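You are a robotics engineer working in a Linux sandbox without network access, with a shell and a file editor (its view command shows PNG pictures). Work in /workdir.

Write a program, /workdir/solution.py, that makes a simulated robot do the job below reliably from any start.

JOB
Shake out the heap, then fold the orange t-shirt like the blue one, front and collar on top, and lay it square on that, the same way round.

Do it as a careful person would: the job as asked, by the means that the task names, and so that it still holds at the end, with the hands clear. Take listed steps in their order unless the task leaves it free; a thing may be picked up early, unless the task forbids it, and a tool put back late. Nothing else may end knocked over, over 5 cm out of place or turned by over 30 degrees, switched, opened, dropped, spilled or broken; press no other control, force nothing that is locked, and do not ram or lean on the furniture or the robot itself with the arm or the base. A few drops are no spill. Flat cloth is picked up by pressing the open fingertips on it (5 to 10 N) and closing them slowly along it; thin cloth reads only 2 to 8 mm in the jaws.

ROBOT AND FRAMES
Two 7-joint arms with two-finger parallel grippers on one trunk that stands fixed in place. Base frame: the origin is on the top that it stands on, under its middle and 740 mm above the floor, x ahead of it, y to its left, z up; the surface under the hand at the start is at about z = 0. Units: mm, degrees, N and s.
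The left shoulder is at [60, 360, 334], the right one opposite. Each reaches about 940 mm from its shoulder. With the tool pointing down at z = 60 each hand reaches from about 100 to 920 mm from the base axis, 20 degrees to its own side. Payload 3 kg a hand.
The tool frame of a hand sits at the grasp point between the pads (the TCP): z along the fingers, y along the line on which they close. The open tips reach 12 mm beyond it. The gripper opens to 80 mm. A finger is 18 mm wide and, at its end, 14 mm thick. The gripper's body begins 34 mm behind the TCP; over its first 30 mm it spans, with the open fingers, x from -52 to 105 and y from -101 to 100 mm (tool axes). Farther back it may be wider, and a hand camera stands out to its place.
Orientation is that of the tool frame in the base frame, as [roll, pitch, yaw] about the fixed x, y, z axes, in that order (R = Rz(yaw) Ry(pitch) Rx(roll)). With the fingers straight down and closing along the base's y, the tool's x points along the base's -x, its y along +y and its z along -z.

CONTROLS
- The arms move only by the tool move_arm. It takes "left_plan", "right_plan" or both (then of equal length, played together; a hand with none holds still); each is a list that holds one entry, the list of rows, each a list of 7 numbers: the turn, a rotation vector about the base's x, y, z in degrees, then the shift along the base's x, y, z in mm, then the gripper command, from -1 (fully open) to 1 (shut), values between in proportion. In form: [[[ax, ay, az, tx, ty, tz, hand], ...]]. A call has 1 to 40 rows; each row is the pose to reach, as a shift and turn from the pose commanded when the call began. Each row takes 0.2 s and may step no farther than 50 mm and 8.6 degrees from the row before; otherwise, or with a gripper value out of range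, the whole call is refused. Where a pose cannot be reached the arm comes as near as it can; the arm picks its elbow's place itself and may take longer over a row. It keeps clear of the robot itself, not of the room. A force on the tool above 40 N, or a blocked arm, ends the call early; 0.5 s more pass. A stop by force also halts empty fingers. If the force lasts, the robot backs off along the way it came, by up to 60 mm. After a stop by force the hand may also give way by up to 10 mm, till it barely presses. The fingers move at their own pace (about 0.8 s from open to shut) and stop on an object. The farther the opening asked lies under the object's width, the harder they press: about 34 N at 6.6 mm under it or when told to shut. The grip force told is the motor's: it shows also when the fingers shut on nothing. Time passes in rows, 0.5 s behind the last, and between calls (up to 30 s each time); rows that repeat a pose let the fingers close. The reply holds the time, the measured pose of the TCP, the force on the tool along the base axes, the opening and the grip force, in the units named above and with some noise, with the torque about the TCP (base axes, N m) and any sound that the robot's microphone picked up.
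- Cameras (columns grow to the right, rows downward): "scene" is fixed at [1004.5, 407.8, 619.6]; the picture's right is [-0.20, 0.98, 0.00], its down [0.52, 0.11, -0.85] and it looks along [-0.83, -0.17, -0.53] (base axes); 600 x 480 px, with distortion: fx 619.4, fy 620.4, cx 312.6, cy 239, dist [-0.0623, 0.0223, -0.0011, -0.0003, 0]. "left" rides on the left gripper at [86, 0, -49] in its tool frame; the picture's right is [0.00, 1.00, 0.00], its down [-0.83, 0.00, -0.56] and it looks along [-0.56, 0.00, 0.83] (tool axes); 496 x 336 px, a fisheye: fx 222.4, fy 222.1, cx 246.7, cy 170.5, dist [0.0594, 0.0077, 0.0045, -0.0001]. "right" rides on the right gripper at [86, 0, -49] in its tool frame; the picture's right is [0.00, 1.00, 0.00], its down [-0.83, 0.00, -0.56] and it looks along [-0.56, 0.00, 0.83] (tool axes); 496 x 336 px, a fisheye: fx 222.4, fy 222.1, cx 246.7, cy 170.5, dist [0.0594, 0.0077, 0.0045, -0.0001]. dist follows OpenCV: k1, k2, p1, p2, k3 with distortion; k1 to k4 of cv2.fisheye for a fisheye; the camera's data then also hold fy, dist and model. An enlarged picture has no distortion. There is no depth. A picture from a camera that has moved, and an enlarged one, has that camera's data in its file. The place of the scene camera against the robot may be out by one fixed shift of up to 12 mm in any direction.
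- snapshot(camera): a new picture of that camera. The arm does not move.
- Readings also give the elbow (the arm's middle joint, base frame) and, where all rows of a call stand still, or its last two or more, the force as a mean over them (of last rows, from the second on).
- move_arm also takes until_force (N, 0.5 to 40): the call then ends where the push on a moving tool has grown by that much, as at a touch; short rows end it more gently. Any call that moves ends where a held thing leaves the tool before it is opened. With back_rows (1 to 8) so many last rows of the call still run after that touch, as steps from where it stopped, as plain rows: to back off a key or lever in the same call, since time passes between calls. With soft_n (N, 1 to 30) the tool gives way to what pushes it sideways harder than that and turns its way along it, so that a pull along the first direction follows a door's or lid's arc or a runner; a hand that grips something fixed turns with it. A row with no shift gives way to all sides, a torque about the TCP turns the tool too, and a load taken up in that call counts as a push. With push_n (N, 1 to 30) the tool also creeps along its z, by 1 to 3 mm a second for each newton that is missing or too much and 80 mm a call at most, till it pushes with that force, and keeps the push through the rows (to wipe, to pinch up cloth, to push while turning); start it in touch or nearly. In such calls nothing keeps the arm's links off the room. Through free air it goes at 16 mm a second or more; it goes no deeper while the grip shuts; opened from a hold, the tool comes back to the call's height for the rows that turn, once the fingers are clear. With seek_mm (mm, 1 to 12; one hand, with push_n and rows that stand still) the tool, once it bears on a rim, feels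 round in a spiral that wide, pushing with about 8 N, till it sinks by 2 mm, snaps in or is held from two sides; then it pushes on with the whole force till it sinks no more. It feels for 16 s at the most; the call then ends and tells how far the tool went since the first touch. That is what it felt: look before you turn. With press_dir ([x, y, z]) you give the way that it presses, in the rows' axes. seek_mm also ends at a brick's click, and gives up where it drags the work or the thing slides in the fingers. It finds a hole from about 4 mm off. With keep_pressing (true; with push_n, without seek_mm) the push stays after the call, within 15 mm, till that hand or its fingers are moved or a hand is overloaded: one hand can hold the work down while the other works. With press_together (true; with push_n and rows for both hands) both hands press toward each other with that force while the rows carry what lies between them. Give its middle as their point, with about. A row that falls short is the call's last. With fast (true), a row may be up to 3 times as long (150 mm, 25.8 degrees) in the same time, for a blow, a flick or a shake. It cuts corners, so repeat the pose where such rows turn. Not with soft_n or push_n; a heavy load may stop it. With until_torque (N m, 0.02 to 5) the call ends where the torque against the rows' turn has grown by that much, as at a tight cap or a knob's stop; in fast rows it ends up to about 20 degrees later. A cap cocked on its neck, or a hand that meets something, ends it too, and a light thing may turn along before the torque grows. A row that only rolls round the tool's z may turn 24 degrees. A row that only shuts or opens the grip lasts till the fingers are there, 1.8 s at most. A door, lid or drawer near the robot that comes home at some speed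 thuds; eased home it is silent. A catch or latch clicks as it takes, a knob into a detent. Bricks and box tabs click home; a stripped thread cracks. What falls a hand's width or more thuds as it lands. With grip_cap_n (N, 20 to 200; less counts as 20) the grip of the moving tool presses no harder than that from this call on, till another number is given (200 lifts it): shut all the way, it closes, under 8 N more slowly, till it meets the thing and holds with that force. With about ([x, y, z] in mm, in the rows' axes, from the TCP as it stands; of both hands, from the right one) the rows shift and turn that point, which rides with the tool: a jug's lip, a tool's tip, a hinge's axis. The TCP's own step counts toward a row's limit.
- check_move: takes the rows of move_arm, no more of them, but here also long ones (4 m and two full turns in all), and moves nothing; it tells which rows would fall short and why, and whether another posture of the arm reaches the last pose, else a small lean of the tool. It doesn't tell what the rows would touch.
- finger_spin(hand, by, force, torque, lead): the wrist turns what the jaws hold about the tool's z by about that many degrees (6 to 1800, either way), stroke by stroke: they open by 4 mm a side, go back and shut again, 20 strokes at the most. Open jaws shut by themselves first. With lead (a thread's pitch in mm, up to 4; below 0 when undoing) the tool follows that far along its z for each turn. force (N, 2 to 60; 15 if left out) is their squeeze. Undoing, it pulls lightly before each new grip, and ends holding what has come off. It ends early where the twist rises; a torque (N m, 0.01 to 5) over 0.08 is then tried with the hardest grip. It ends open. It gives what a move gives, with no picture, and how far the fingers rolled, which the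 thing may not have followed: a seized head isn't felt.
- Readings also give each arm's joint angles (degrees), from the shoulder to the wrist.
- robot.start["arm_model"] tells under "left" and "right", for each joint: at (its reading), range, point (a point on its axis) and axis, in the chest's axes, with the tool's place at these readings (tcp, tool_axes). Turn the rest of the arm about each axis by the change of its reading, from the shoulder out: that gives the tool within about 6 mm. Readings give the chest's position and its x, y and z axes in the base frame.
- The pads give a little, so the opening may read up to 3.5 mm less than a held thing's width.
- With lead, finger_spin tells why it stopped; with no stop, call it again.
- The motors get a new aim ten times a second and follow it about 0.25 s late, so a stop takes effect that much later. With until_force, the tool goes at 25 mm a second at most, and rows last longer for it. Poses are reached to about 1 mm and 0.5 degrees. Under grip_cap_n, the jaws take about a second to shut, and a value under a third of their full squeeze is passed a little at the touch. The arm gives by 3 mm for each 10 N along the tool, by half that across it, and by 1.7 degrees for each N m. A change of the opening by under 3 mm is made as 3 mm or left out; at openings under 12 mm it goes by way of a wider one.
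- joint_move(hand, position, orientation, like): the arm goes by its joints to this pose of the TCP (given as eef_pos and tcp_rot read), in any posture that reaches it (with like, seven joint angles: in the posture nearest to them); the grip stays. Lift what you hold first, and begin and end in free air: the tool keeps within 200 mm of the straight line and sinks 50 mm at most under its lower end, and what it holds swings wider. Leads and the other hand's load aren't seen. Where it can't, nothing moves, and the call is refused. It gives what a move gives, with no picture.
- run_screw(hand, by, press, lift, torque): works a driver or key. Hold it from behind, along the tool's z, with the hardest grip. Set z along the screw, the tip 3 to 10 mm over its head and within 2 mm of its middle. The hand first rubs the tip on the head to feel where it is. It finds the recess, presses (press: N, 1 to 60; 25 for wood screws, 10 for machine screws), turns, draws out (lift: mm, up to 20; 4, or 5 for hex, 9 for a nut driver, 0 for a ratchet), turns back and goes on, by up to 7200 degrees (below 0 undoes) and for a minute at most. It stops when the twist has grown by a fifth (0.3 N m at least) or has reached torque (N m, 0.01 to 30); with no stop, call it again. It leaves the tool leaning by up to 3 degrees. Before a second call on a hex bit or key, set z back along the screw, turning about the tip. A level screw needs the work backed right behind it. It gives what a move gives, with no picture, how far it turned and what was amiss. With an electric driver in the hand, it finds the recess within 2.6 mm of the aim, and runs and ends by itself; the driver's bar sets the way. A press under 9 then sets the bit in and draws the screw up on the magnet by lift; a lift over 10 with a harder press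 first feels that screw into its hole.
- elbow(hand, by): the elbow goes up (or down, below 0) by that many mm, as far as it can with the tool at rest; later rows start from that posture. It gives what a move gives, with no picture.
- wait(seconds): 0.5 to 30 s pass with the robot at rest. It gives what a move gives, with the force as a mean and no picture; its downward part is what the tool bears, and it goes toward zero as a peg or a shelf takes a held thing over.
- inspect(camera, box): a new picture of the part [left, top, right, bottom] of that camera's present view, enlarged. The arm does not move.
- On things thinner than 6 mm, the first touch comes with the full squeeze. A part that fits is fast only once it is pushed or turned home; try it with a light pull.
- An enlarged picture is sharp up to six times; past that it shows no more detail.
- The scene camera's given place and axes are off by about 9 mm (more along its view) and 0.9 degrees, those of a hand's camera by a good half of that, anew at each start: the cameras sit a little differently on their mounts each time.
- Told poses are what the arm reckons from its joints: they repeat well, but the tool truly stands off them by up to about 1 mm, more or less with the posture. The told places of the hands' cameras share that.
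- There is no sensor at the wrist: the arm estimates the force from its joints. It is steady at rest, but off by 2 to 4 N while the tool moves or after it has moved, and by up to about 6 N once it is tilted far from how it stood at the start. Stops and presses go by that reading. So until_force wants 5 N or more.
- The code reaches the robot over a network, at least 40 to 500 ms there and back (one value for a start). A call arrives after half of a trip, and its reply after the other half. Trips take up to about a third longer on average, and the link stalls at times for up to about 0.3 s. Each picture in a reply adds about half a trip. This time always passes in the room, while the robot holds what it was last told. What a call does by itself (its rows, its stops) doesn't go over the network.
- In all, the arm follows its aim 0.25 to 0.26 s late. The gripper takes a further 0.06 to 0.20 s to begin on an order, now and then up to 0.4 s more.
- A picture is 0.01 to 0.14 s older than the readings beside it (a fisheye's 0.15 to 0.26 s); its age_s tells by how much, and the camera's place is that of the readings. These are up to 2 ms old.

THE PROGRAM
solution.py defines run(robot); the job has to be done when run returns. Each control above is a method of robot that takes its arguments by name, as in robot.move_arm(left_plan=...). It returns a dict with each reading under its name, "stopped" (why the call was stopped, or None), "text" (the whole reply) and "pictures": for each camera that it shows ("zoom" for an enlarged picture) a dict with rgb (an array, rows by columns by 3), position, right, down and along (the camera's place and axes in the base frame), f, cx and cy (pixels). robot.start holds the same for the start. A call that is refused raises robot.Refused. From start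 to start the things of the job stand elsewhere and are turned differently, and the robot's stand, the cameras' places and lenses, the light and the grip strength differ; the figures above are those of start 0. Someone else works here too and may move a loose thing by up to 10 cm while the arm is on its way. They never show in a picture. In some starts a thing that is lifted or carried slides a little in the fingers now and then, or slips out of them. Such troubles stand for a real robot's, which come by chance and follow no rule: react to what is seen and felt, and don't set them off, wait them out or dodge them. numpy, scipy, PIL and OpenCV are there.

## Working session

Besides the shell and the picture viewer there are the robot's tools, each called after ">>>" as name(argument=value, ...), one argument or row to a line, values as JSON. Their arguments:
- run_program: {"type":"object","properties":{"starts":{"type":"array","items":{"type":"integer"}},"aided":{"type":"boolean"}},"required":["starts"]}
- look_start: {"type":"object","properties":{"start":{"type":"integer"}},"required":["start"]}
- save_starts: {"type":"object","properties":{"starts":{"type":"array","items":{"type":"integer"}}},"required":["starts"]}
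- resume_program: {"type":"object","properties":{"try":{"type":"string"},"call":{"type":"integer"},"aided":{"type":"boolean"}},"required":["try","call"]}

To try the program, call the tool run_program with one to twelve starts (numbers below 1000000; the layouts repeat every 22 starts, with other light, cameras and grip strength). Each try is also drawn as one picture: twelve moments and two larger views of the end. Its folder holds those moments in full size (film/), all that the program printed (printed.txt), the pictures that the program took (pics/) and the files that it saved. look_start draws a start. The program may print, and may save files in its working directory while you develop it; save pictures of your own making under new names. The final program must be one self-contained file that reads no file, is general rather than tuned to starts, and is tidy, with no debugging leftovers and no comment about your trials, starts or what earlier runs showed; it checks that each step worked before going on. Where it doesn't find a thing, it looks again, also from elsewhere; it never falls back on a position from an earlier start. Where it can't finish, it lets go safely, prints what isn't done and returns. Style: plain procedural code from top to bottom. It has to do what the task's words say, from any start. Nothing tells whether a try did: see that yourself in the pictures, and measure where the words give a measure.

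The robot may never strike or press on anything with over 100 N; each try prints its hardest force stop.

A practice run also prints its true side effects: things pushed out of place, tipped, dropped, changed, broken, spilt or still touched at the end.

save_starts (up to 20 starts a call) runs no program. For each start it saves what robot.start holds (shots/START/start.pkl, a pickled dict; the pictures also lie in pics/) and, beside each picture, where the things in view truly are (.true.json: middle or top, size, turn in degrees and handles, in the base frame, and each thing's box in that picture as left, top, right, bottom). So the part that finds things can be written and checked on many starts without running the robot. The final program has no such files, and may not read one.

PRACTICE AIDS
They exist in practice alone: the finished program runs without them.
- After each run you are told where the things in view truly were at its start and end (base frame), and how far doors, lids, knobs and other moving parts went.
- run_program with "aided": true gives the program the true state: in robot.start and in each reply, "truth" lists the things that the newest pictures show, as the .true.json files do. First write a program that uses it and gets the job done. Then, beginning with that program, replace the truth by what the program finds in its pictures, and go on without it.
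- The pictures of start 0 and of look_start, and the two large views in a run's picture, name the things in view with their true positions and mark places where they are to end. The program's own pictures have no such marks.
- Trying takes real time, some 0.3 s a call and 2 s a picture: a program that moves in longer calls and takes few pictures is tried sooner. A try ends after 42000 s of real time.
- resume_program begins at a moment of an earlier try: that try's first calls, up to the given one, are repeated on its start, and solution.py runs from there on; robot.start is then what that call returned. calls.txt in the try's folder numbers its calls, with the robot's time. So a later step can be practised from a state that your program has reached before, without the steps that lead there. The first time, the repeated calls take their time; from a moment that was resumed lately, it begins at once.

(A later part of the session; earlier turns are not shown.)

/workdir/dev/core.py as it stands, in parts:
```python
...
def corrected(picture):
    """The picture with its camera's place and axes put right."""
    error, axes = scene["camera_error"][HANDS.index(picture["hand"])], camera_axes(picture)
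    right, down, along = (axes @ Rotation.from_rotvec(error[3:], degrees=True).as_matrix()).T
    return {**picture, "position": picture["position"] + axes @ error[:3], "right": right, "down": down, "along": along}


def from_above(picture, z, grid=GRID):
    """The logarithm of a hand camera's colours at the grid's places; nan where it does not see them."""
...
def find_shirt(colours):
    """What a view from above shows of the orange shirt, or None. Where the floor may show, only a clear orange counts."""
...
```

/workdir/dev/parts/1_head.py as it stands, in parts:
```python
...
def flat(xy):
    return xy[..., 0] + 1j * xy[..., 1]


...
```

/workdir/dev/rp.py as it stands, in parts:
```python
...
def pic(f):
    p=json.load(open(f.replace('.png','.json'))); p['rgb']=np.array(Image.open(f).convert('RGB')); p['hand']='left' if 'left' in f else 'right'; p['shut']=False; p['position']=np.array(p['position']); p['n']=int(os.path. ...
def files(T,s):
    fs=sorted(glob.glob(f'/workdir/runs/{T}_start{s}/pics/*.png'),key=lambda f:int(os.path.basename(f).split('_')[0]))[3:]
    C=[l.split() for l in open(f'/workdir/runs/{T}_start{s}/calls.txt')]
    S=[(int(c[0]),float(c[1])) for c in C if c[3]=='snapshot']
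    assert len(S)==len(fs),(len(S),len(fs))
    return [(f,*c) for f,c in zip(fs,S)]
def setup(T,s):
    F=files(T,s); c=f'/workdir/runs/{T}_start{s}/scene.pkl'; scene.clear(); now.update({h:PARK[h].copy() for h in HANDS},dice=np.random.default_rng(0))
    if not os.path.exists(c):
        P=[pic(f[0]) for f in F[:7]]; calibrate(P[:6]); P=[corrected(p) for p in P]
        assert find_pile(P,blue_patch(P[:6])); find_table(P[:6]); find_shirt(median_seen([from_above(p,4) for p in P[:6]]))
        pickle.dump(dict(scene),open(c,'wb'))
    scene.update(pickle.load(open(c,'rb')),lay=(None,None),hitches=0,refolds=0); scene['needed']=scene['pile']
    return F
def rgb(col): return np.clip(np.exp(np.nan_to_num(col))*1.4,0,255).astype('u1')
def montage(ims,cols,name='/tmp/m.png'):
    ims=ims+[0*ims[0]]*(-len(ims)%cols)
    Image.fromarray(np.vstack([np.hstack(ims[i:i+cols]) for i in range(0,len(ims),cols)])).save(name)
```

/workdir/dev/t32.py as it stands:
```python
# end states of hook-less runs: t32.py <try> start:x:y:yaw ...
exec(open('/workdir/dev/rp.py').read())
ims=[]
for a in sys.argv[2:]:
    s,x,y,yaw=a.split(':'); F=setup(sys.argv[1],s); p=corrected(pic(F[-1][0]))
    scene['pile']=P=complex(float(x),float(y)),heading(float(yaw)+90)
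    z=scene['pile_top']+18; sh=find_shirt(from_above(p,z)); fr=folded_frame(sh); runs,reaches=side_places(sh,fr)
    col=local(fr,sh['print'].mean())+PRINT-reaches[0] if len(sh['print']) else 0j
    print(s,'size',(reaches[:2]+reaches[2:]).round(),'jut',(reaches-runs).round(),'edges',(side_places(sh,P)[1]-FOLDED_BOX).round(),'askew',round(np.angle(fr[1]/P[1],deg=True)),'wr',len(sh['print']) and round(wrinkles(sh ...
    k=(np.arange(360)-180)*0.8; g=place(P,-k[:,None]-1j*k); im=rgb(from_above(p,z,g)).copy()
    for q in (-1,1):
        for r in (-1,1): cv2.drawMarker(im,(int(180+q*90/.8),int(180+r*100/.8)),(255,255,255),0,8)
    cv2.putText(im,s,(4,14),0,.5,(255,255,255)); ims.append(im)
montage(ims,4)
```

View /tmp/m.png

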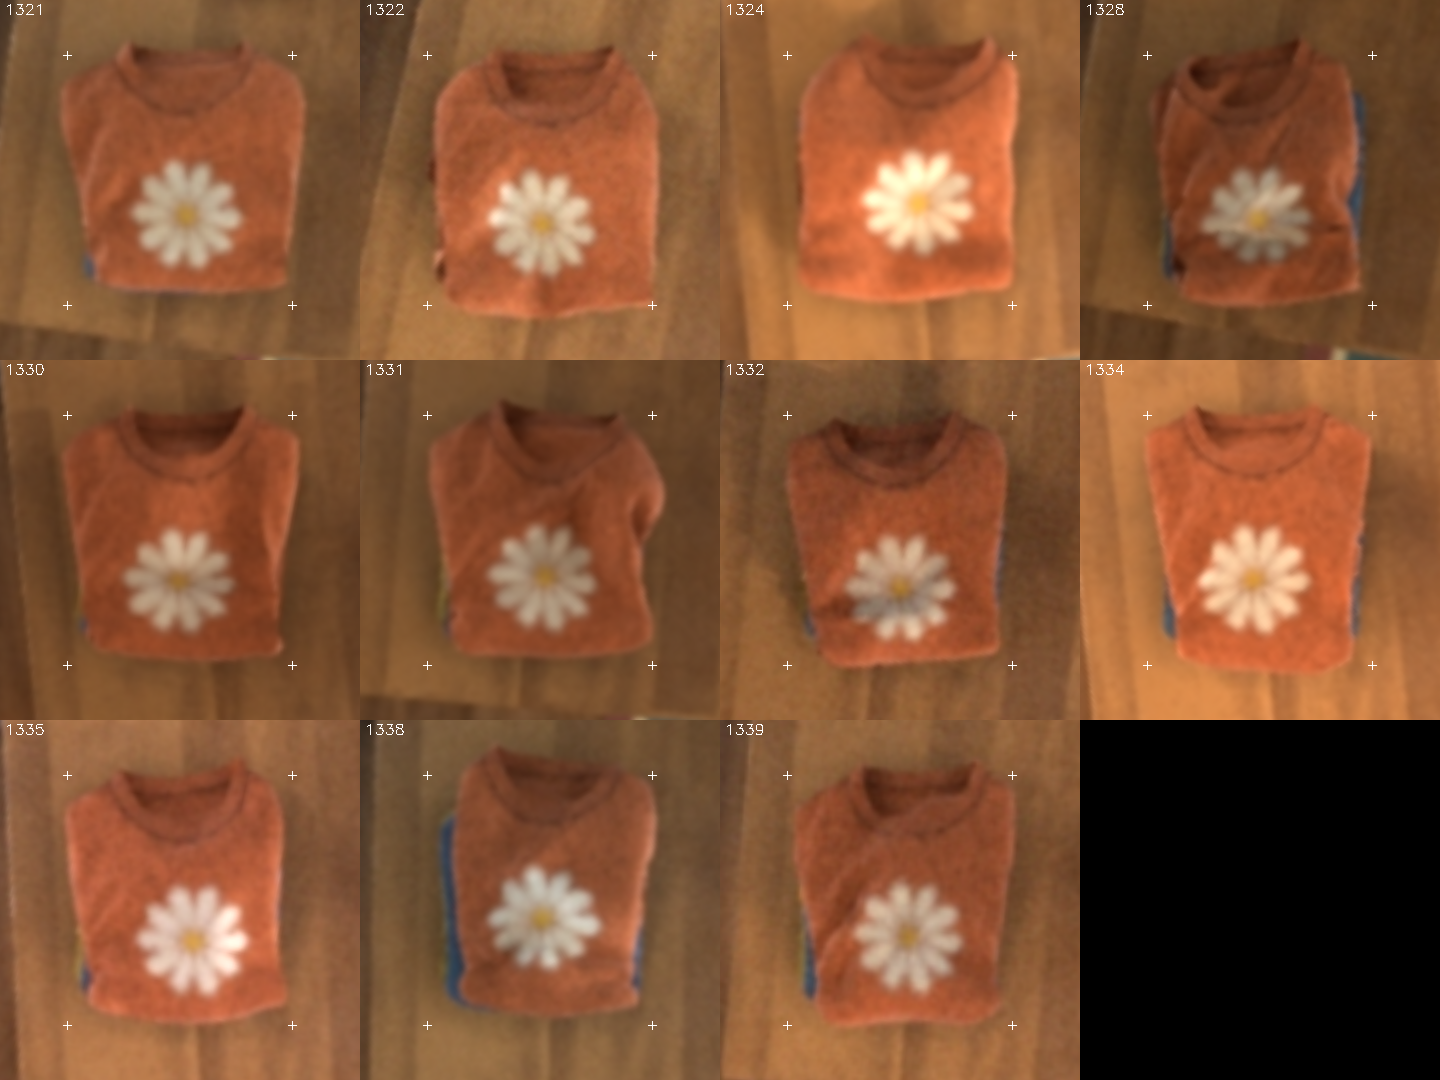

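```bash
cd /workdir && cat > dev/t33.py <<'EOF'
# all looks of a hook-less run: t33.py <try> <start> [size] [cols] [from] [to]
exec(open('/workdir/dev/rp.py').read())
T,s=sys.argv[1:3]; A=list(map(int,sys.argv[3:]))+[150,10,0,9999][len(sys.argv)-3:]; N=A[0]
F=setup(T,s); ims=[]; i=7
while i<len(F):
    p=corrected(pic(F[i][0])); two=i+1<len(F) and F[i+1][1]==F[i][1]+1
    k=(np.arange(N)-N/2)*560/N
    if two:
        q=corrected(pic(F[i+1][0])); p['shut']=q['shut']=True; c=flat(p['position']+q['position'])/2+90; g=c-k[:,None]-1j*k
        col=np.where((g.imag>c.imag)[...,None],from_above(p,4,g),from_above(q,4,g))
    else:
        c=flat(p['position']); g=c-k[:,None]-1j*k; col=from_above(p,8,g)
    if A[2]<=F[i][2]<=A[3]:
        im=rgb(col).copy(); cv2.putText(im,f"{i} {F[i][2]:.0f}s",(2,11),0,.38,(255,255,0)); ims.append(im)
    i+=1+two
montage(ims,A[1]); print(len(ims))
EOF
python3 dev/t33.py 074 1325 140 11
```

```text
68
```

View /tmp/m.png

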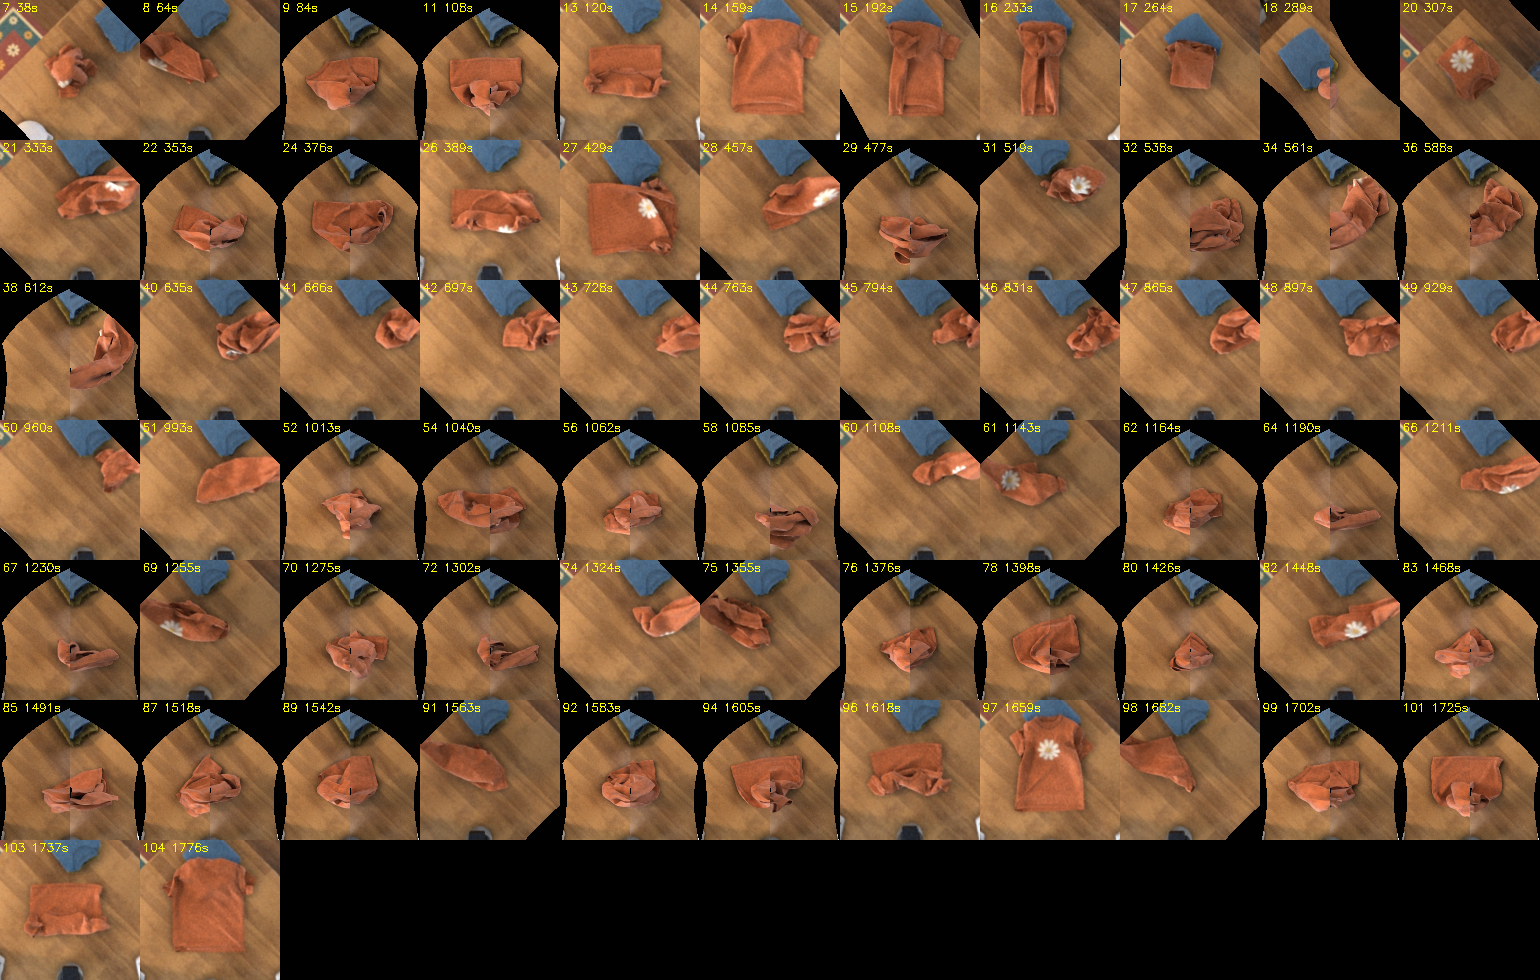

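```bash
cd /workdir && cat > dev/t34.py <<'EOF'
# raw pictures: t34.py <try> <start> <cols> n...
exec(open('/workdir/dev/rp.py').read())
F=files(*sys.argv[1:3]); ims=[]
for i in map(int,sys.argv[4:]):
    p=pic(F[i][0]); im=np.clip(p['rgb']*1.3,0,255).astype('u1'); cv2.putText(im,f"{i} {p['hand']} {F[i][2]:.0f}s {p['position'].round()}",(2,11),0,.4,(255,255,0)); ims.append(im)
montage(ims,int(sys.argv[3]))
EOF
python3 dev/t34.py 074 1325 3 31 32 33 34 35 40 41 43 47; ls runs/074_start1325/film; awk '$2>470 && $2<700' runs/074_start1325/calls.txt | awk '{printf "%s:%s:%s ", $1,$2,substr($4,1,2)} NF>4{print $0}'
```

```text
00_0s.png
01_55s.png
02_106s.png
03_173s.png
04_273s.png
05_429s.png
06_658s.png
07_817s.png
08_1006s.png
09_1241s.png
10_1529s.png
11_1803s.png
212:472.7:mo 213:475.4:mo 214:476.6:wa 215:476.7:sn 216:477.0:sn 217:479.6:mo 218:480.9:mo 219:482.5:jo 220:484.1:mo 221:486.8:mo 222:495.5:mo 223:498.2:mo 224:499.4:wa 225:501.0:mo 226:502.3:mo 227:505.0:jo 228:507.1:mo 229:510.7:mo 230:514.3:mo 231:517.5:jo 232:518.6:wa 233:518.8:sn 234:521.8:jo 235:523.3:mo 236:525.7:mo 237:528.3:mo 238:530.7:mo 239:533.5:mo 240:536.4:mo 241:537.5:wa 242:537.7:sn 243:538.0:sn 244:540.4:mo 245:541.7:mo 246:543.8:jo 247:545.3:mo 248:547.9:mo 249:551.5:mo 250:554.3:mo 251:557.2:mo 252:559.9:mo 253:561.1:wa 254:561.2:sn 255:561.5:sn 256:568.5:mo 257:569.8:mo 258:572.2:jo 259:573.7:mo 260:576.2:mo 261:578.6:mo 262:581.5:mo 263:584.3:mo 264:587.0:mo 265:588.2:wa 266:588.3:sn 267:588.6:sn 268:591.2:mo 269:592.5:mo 270:594.8:jo 271:596.4:mo 272:598.9:mo 273:601.8:mo 274:604.5:mo 275:607.4:mo 276:610.1:mo 277:611.3:wa 278:611.5:sn 279:611.7:sn 280:614.4:mo 281:615.8:mo 282:619.3:jo 283:622.5:mo 284:626.2:mo 285:630.4:mo 286:633.5:jo 287:634.7:wa 288:634.9:sn 289:637.7:mo 290:639.0:mo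 291:642.4:jo 292:644.8:jo 293:646.2:mo 294:648.8:mo 295:652.0:mo 296:654.5:mo 297:658.0:mo 298:661.5:mo 299:664.8:jo 300:666.0:wa 301:666.1:sn 302:668.7:mo 303:670.7:mo 304:673.8:jo 305:675.5:jo 306:676.9:mo 307:679.5:mo 308:682.4:mo 309:685.5:mo 310:689.0:mo 311:692.5:mo 312:695.6:jo 313:696.8:wa 314:696.9:sn 315:699.5:mo 
```

View /tmp/m.png

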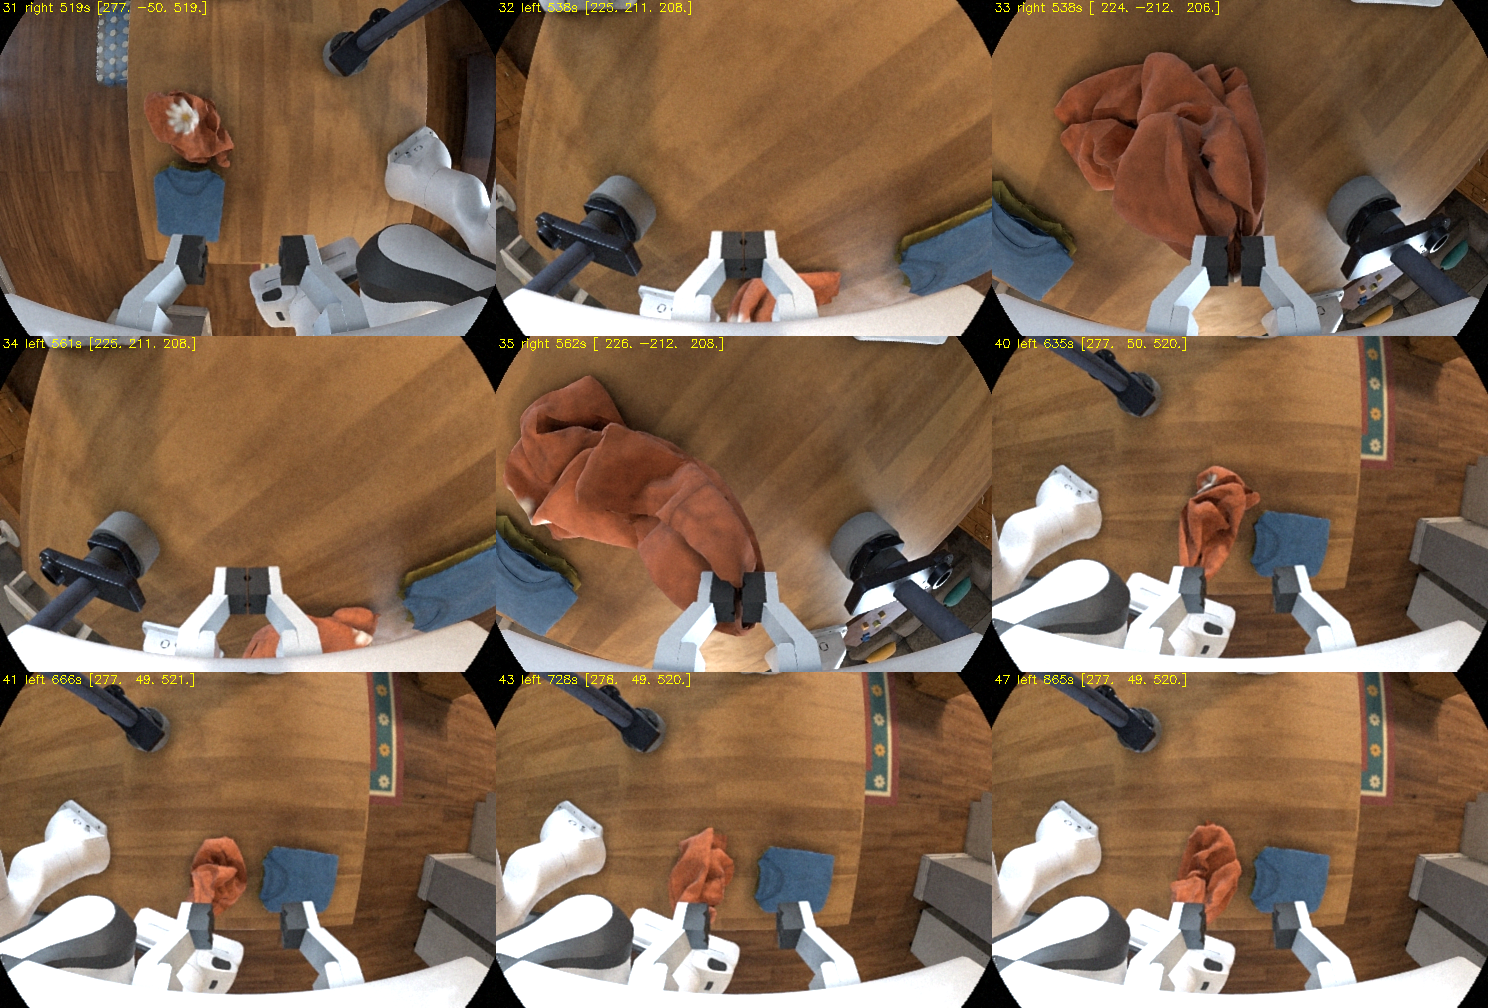

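View /workdir/runs/074_start1325/film.png

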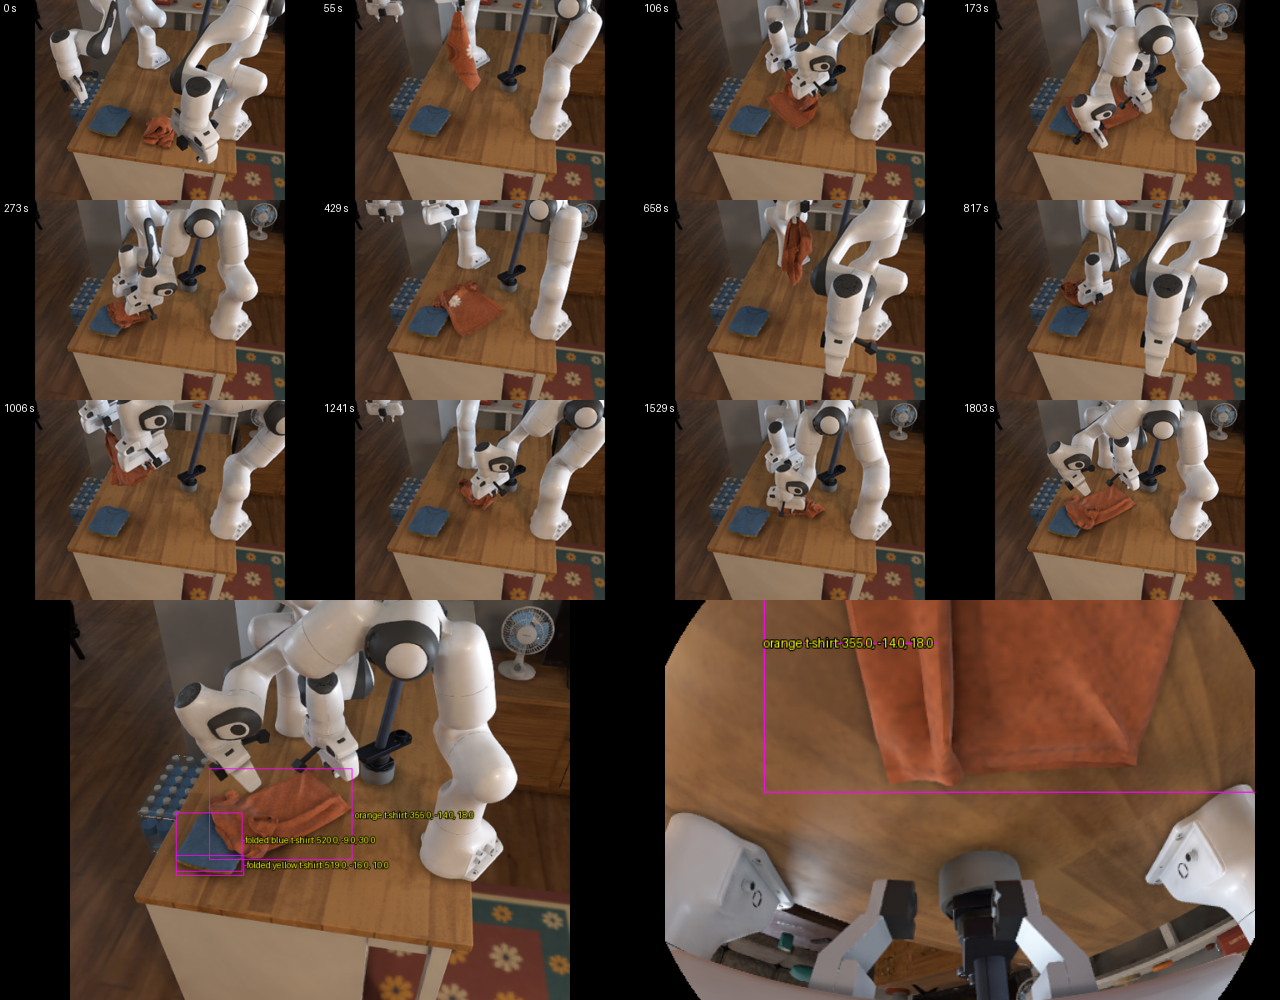

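```bash
cd /workdir && python3 dev/t33.py 074 1334 140 11; cp /tmp/m.png /tmp/m1.png; python3 dev/t33.py 074 1328 140 11
```

```text
59
43
```

View /tmp/m1.png

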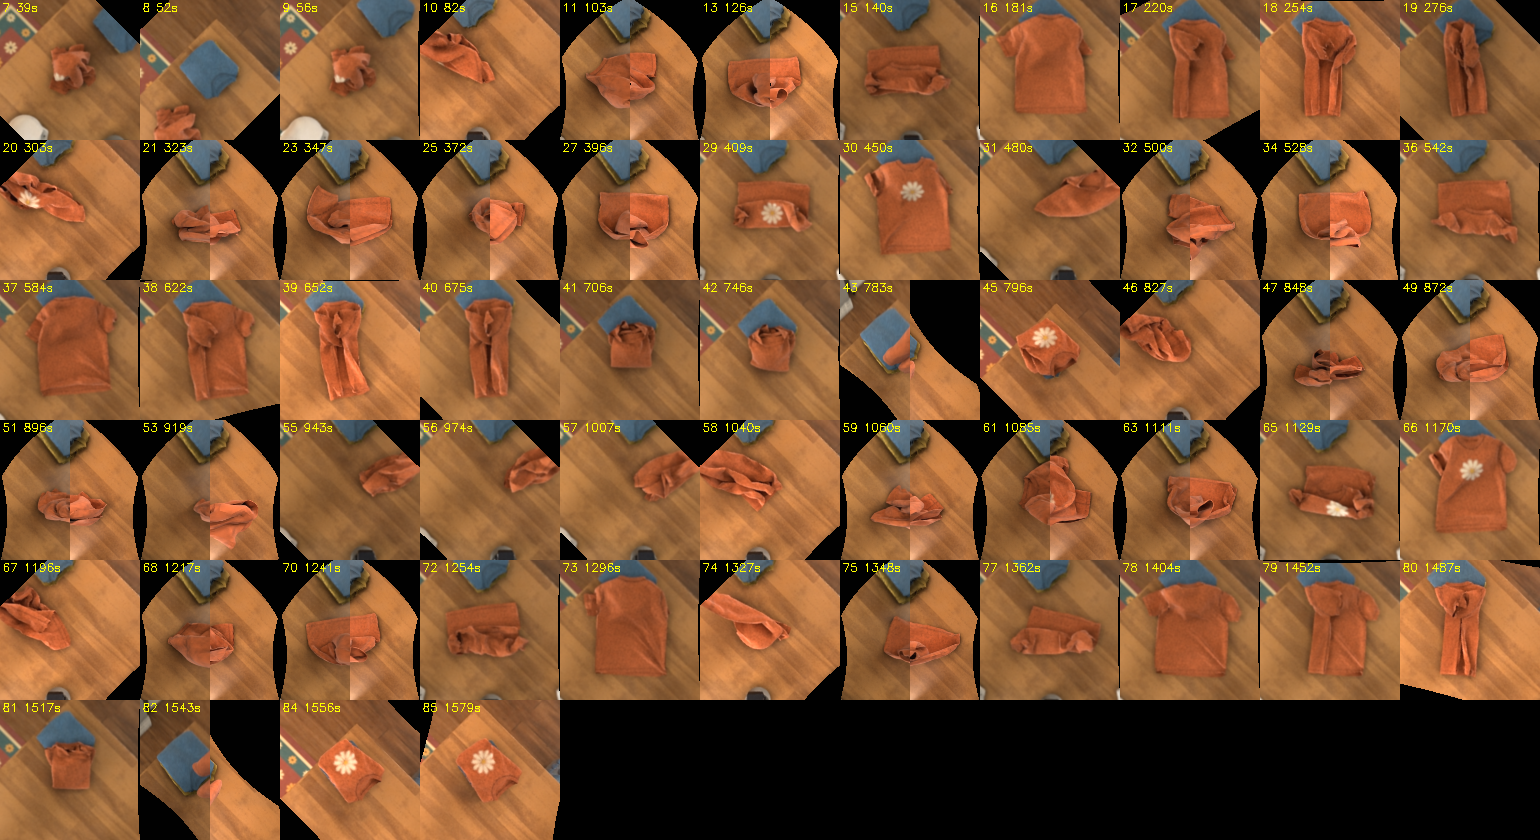

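View /tmp/m.png

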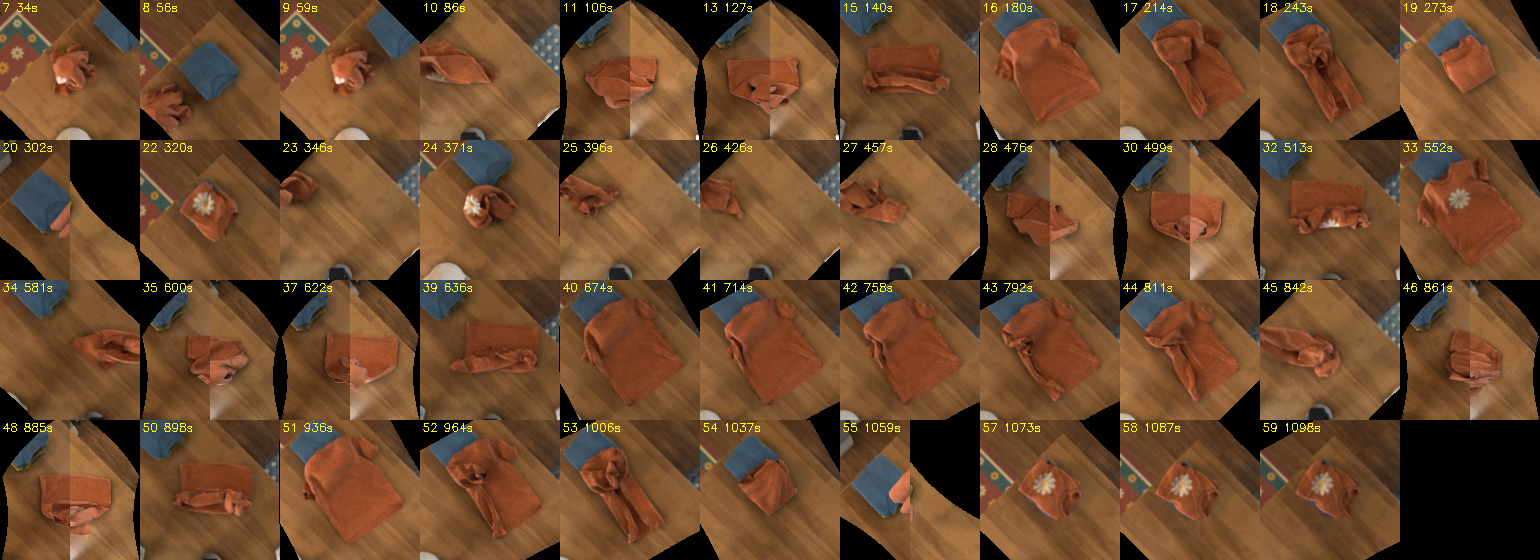

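```bash
cd /workdir && cat > dev/t35.py <<'EOF'
# chosen looks, centred on the shirt: t35.py <size> <cols> <mm> try:start:n,n ...
exec(open('/workdir/dev/rp.py').read())
N=int(sys.argv[1]); ims=[]
for a in sys.argv[4:]:
    T,s,ns=a.split(':'); F=setup(T,s)
    for i in map(int,ns.split(',')):
        p=corrected(pic(F[i][0])); sh=find_shirt(from_above(p,20)); k=(np.arange(N)-N/2)*float(sys.argv[3])/N
        im=rgb(from_above(p,20,sh['middle']-k[:,None]-1j*k)).copy(); cv2.putText(im,f"{s} {i} {F[i][2]:.0f}s",(2,11),0,.4,(255,255,0)); ims.append(im)
montage(ims,int(sys.argv[2]))
EOF
python3 dev/t33.py 074 1335 130 12; cp /tmp/m.png /tmp/m1.png; python3 dev/t33.py 074 1331 130 12; python3 -c "
from PIL import Image; import numpy as np
Image.fromarray(np.vstack([np.array(Image.open(f)) for f in ('/tmp/m1.png','/tmp/m.png')])).save('/tmp/m1.png')"; python3 dev/t35.py 300 5 450 074:1325:14,15,16,17,20 074:1328:16,17,18,19,22 074:1334:16,17,18,19,45
```

```text
28
18
```

View /tmp/m1.png

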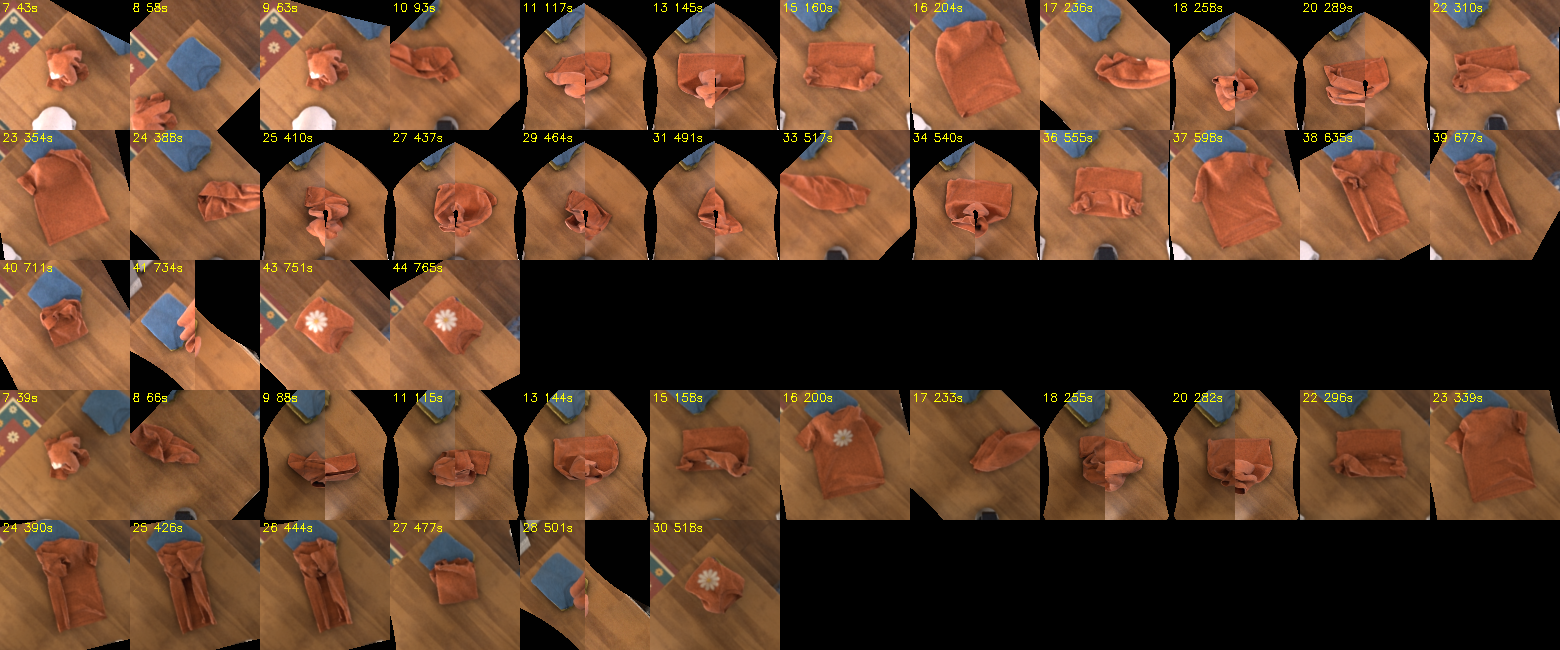

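View /tmp/m.png

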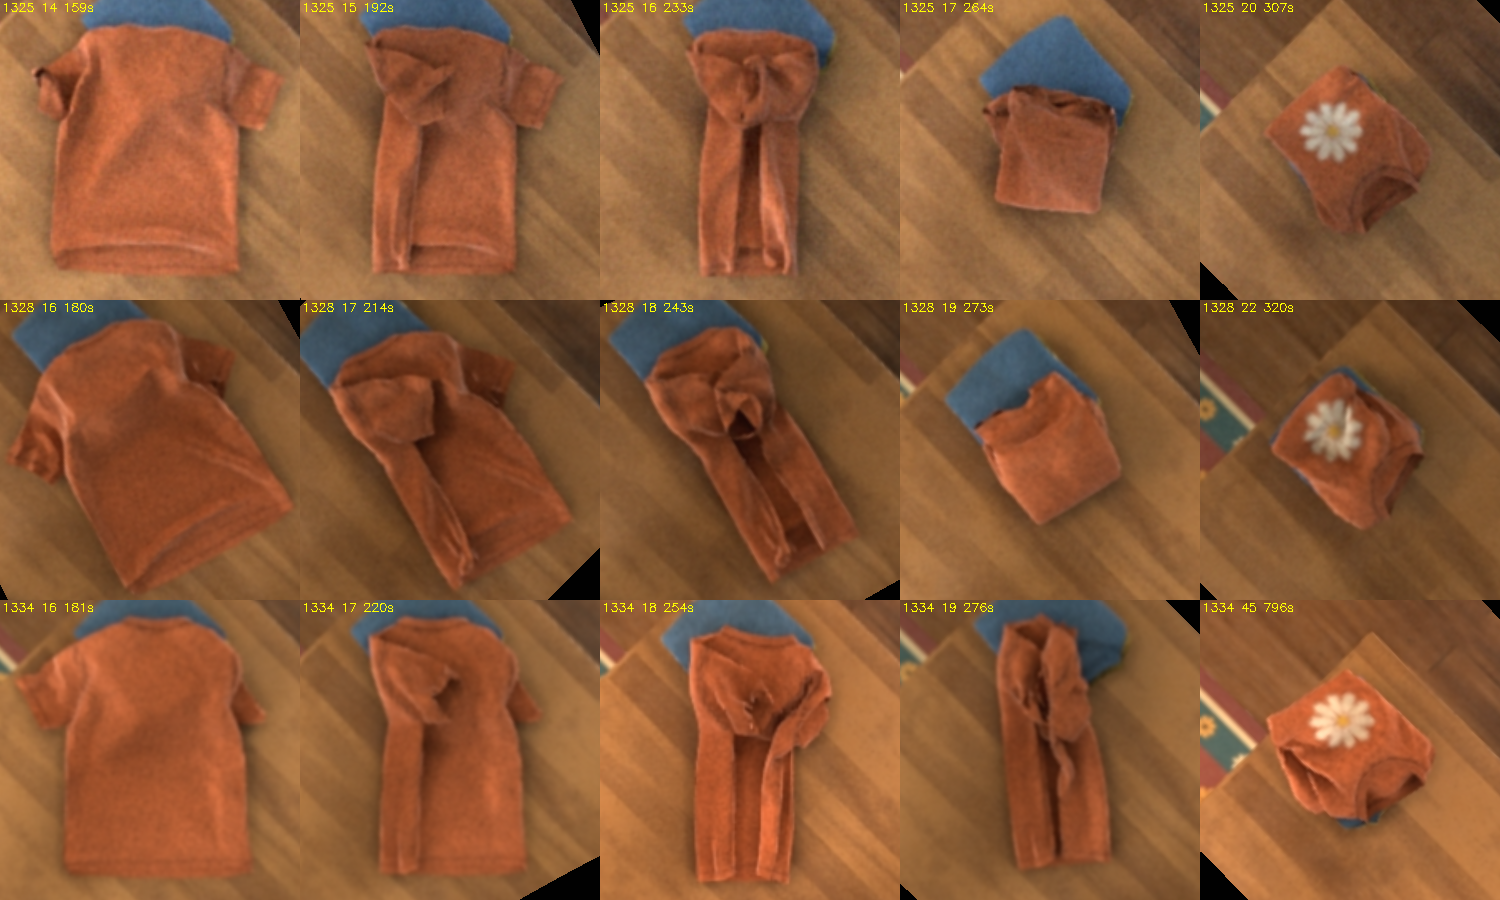

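```bash
cd /workdir && sed -i "s/s,x,y,yaw=a.split(':'); F=setup(sys.argv\[1\],s); p=corrected(pic(F\[-1\]\[0\]))/s,x,y,yaw,n=(a+':-1').split(':')[:5]; F=setup(sys.argv[1],s); p=corrected(pic(F[int(n)][0]))/" dev/t32.py && python3 dev/t32.py 074 1325:518:-10:129:20; grep -h "recover\|holds no" runs/06[0-9]_*/log.txt runs/070_*/log.txt | grep -o "op [0-9.]*" | awk '$2<3{print $2}' | sort -n | uniq -c | tr '\n' ';'; echo; echo pinch tries; grep -ho "F-\?[0-9]*\( STOP\)\? [0-9.]*\]" runs/06[0-9]_*/log.txt runs/070_*/log.txt | grep -o "[0-9.]*\]" | tr -d ']' | awk '$1<3' | sort -n | uniq -c | awk '{printf "%s:%s ",$2,$1}'; echo; echo laid; grep -h "laid " runs/06[0-9]_*/log.txt runs/070_*/log.txt | grep -o "op [0-9.]*" | awk '{print ($2<3? $2 : int($2))}' | sort -n | uniq -c | awk '{printf "%s:%s ",$2,$1}'; echo; echo release;  grep -h "release " runs/06[0-9]_*/log.txt runs/070_*/log.txt | grep -o "op [0-9.]*" | awk '{print ($2<3? $2 : int($2))}' | sort -n | uniq -c | awk '{printf "%s:%s ",$2,$1}'
```

```text
1325 size [210. 188.] jut [ 6.  7.  2. 20.] edges [-0.  2. 10.  5.] askew 2 wr 1.29 collar (-4-5j) ['a part of it sticks out']
      7 0.0;      1 1.8;      1 1.9;      1 2.0;      1 2.1;      1 2.6;      1 2.7;      2 2.8;
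pinch tries
0.0:2 1.1:1 1.3:1 1.4:1 1.5:1 1.6:3 1.7:2 1.8:1 1.9:1 2.0:3 2.1:5 2.2:2 2.3:6 2.4:2 2.5:15 2.6:3 2.7:9 2.8:8 2.9:7 
laid
1.6:1 1.8:4 1.9:1 2.0:3 2.1:7 2.2:9 2.3:10 2.4:8 2.5:16 2.6:10 2.7:12 2.8:11 2.9:16 3:438 4:269 5:19 6:9 7:2 
release
1.0:1 1.6:2 1.8:10 1.9:14 2.0:15 2.1:16 2.2:18 2.3:29 2.4:23 2.5:37 2.6:29 2.7:25 2.8:21 2.9:25 3:239 4:74 5:6 6:11 7:7 12:1 14:16 15:27 
```

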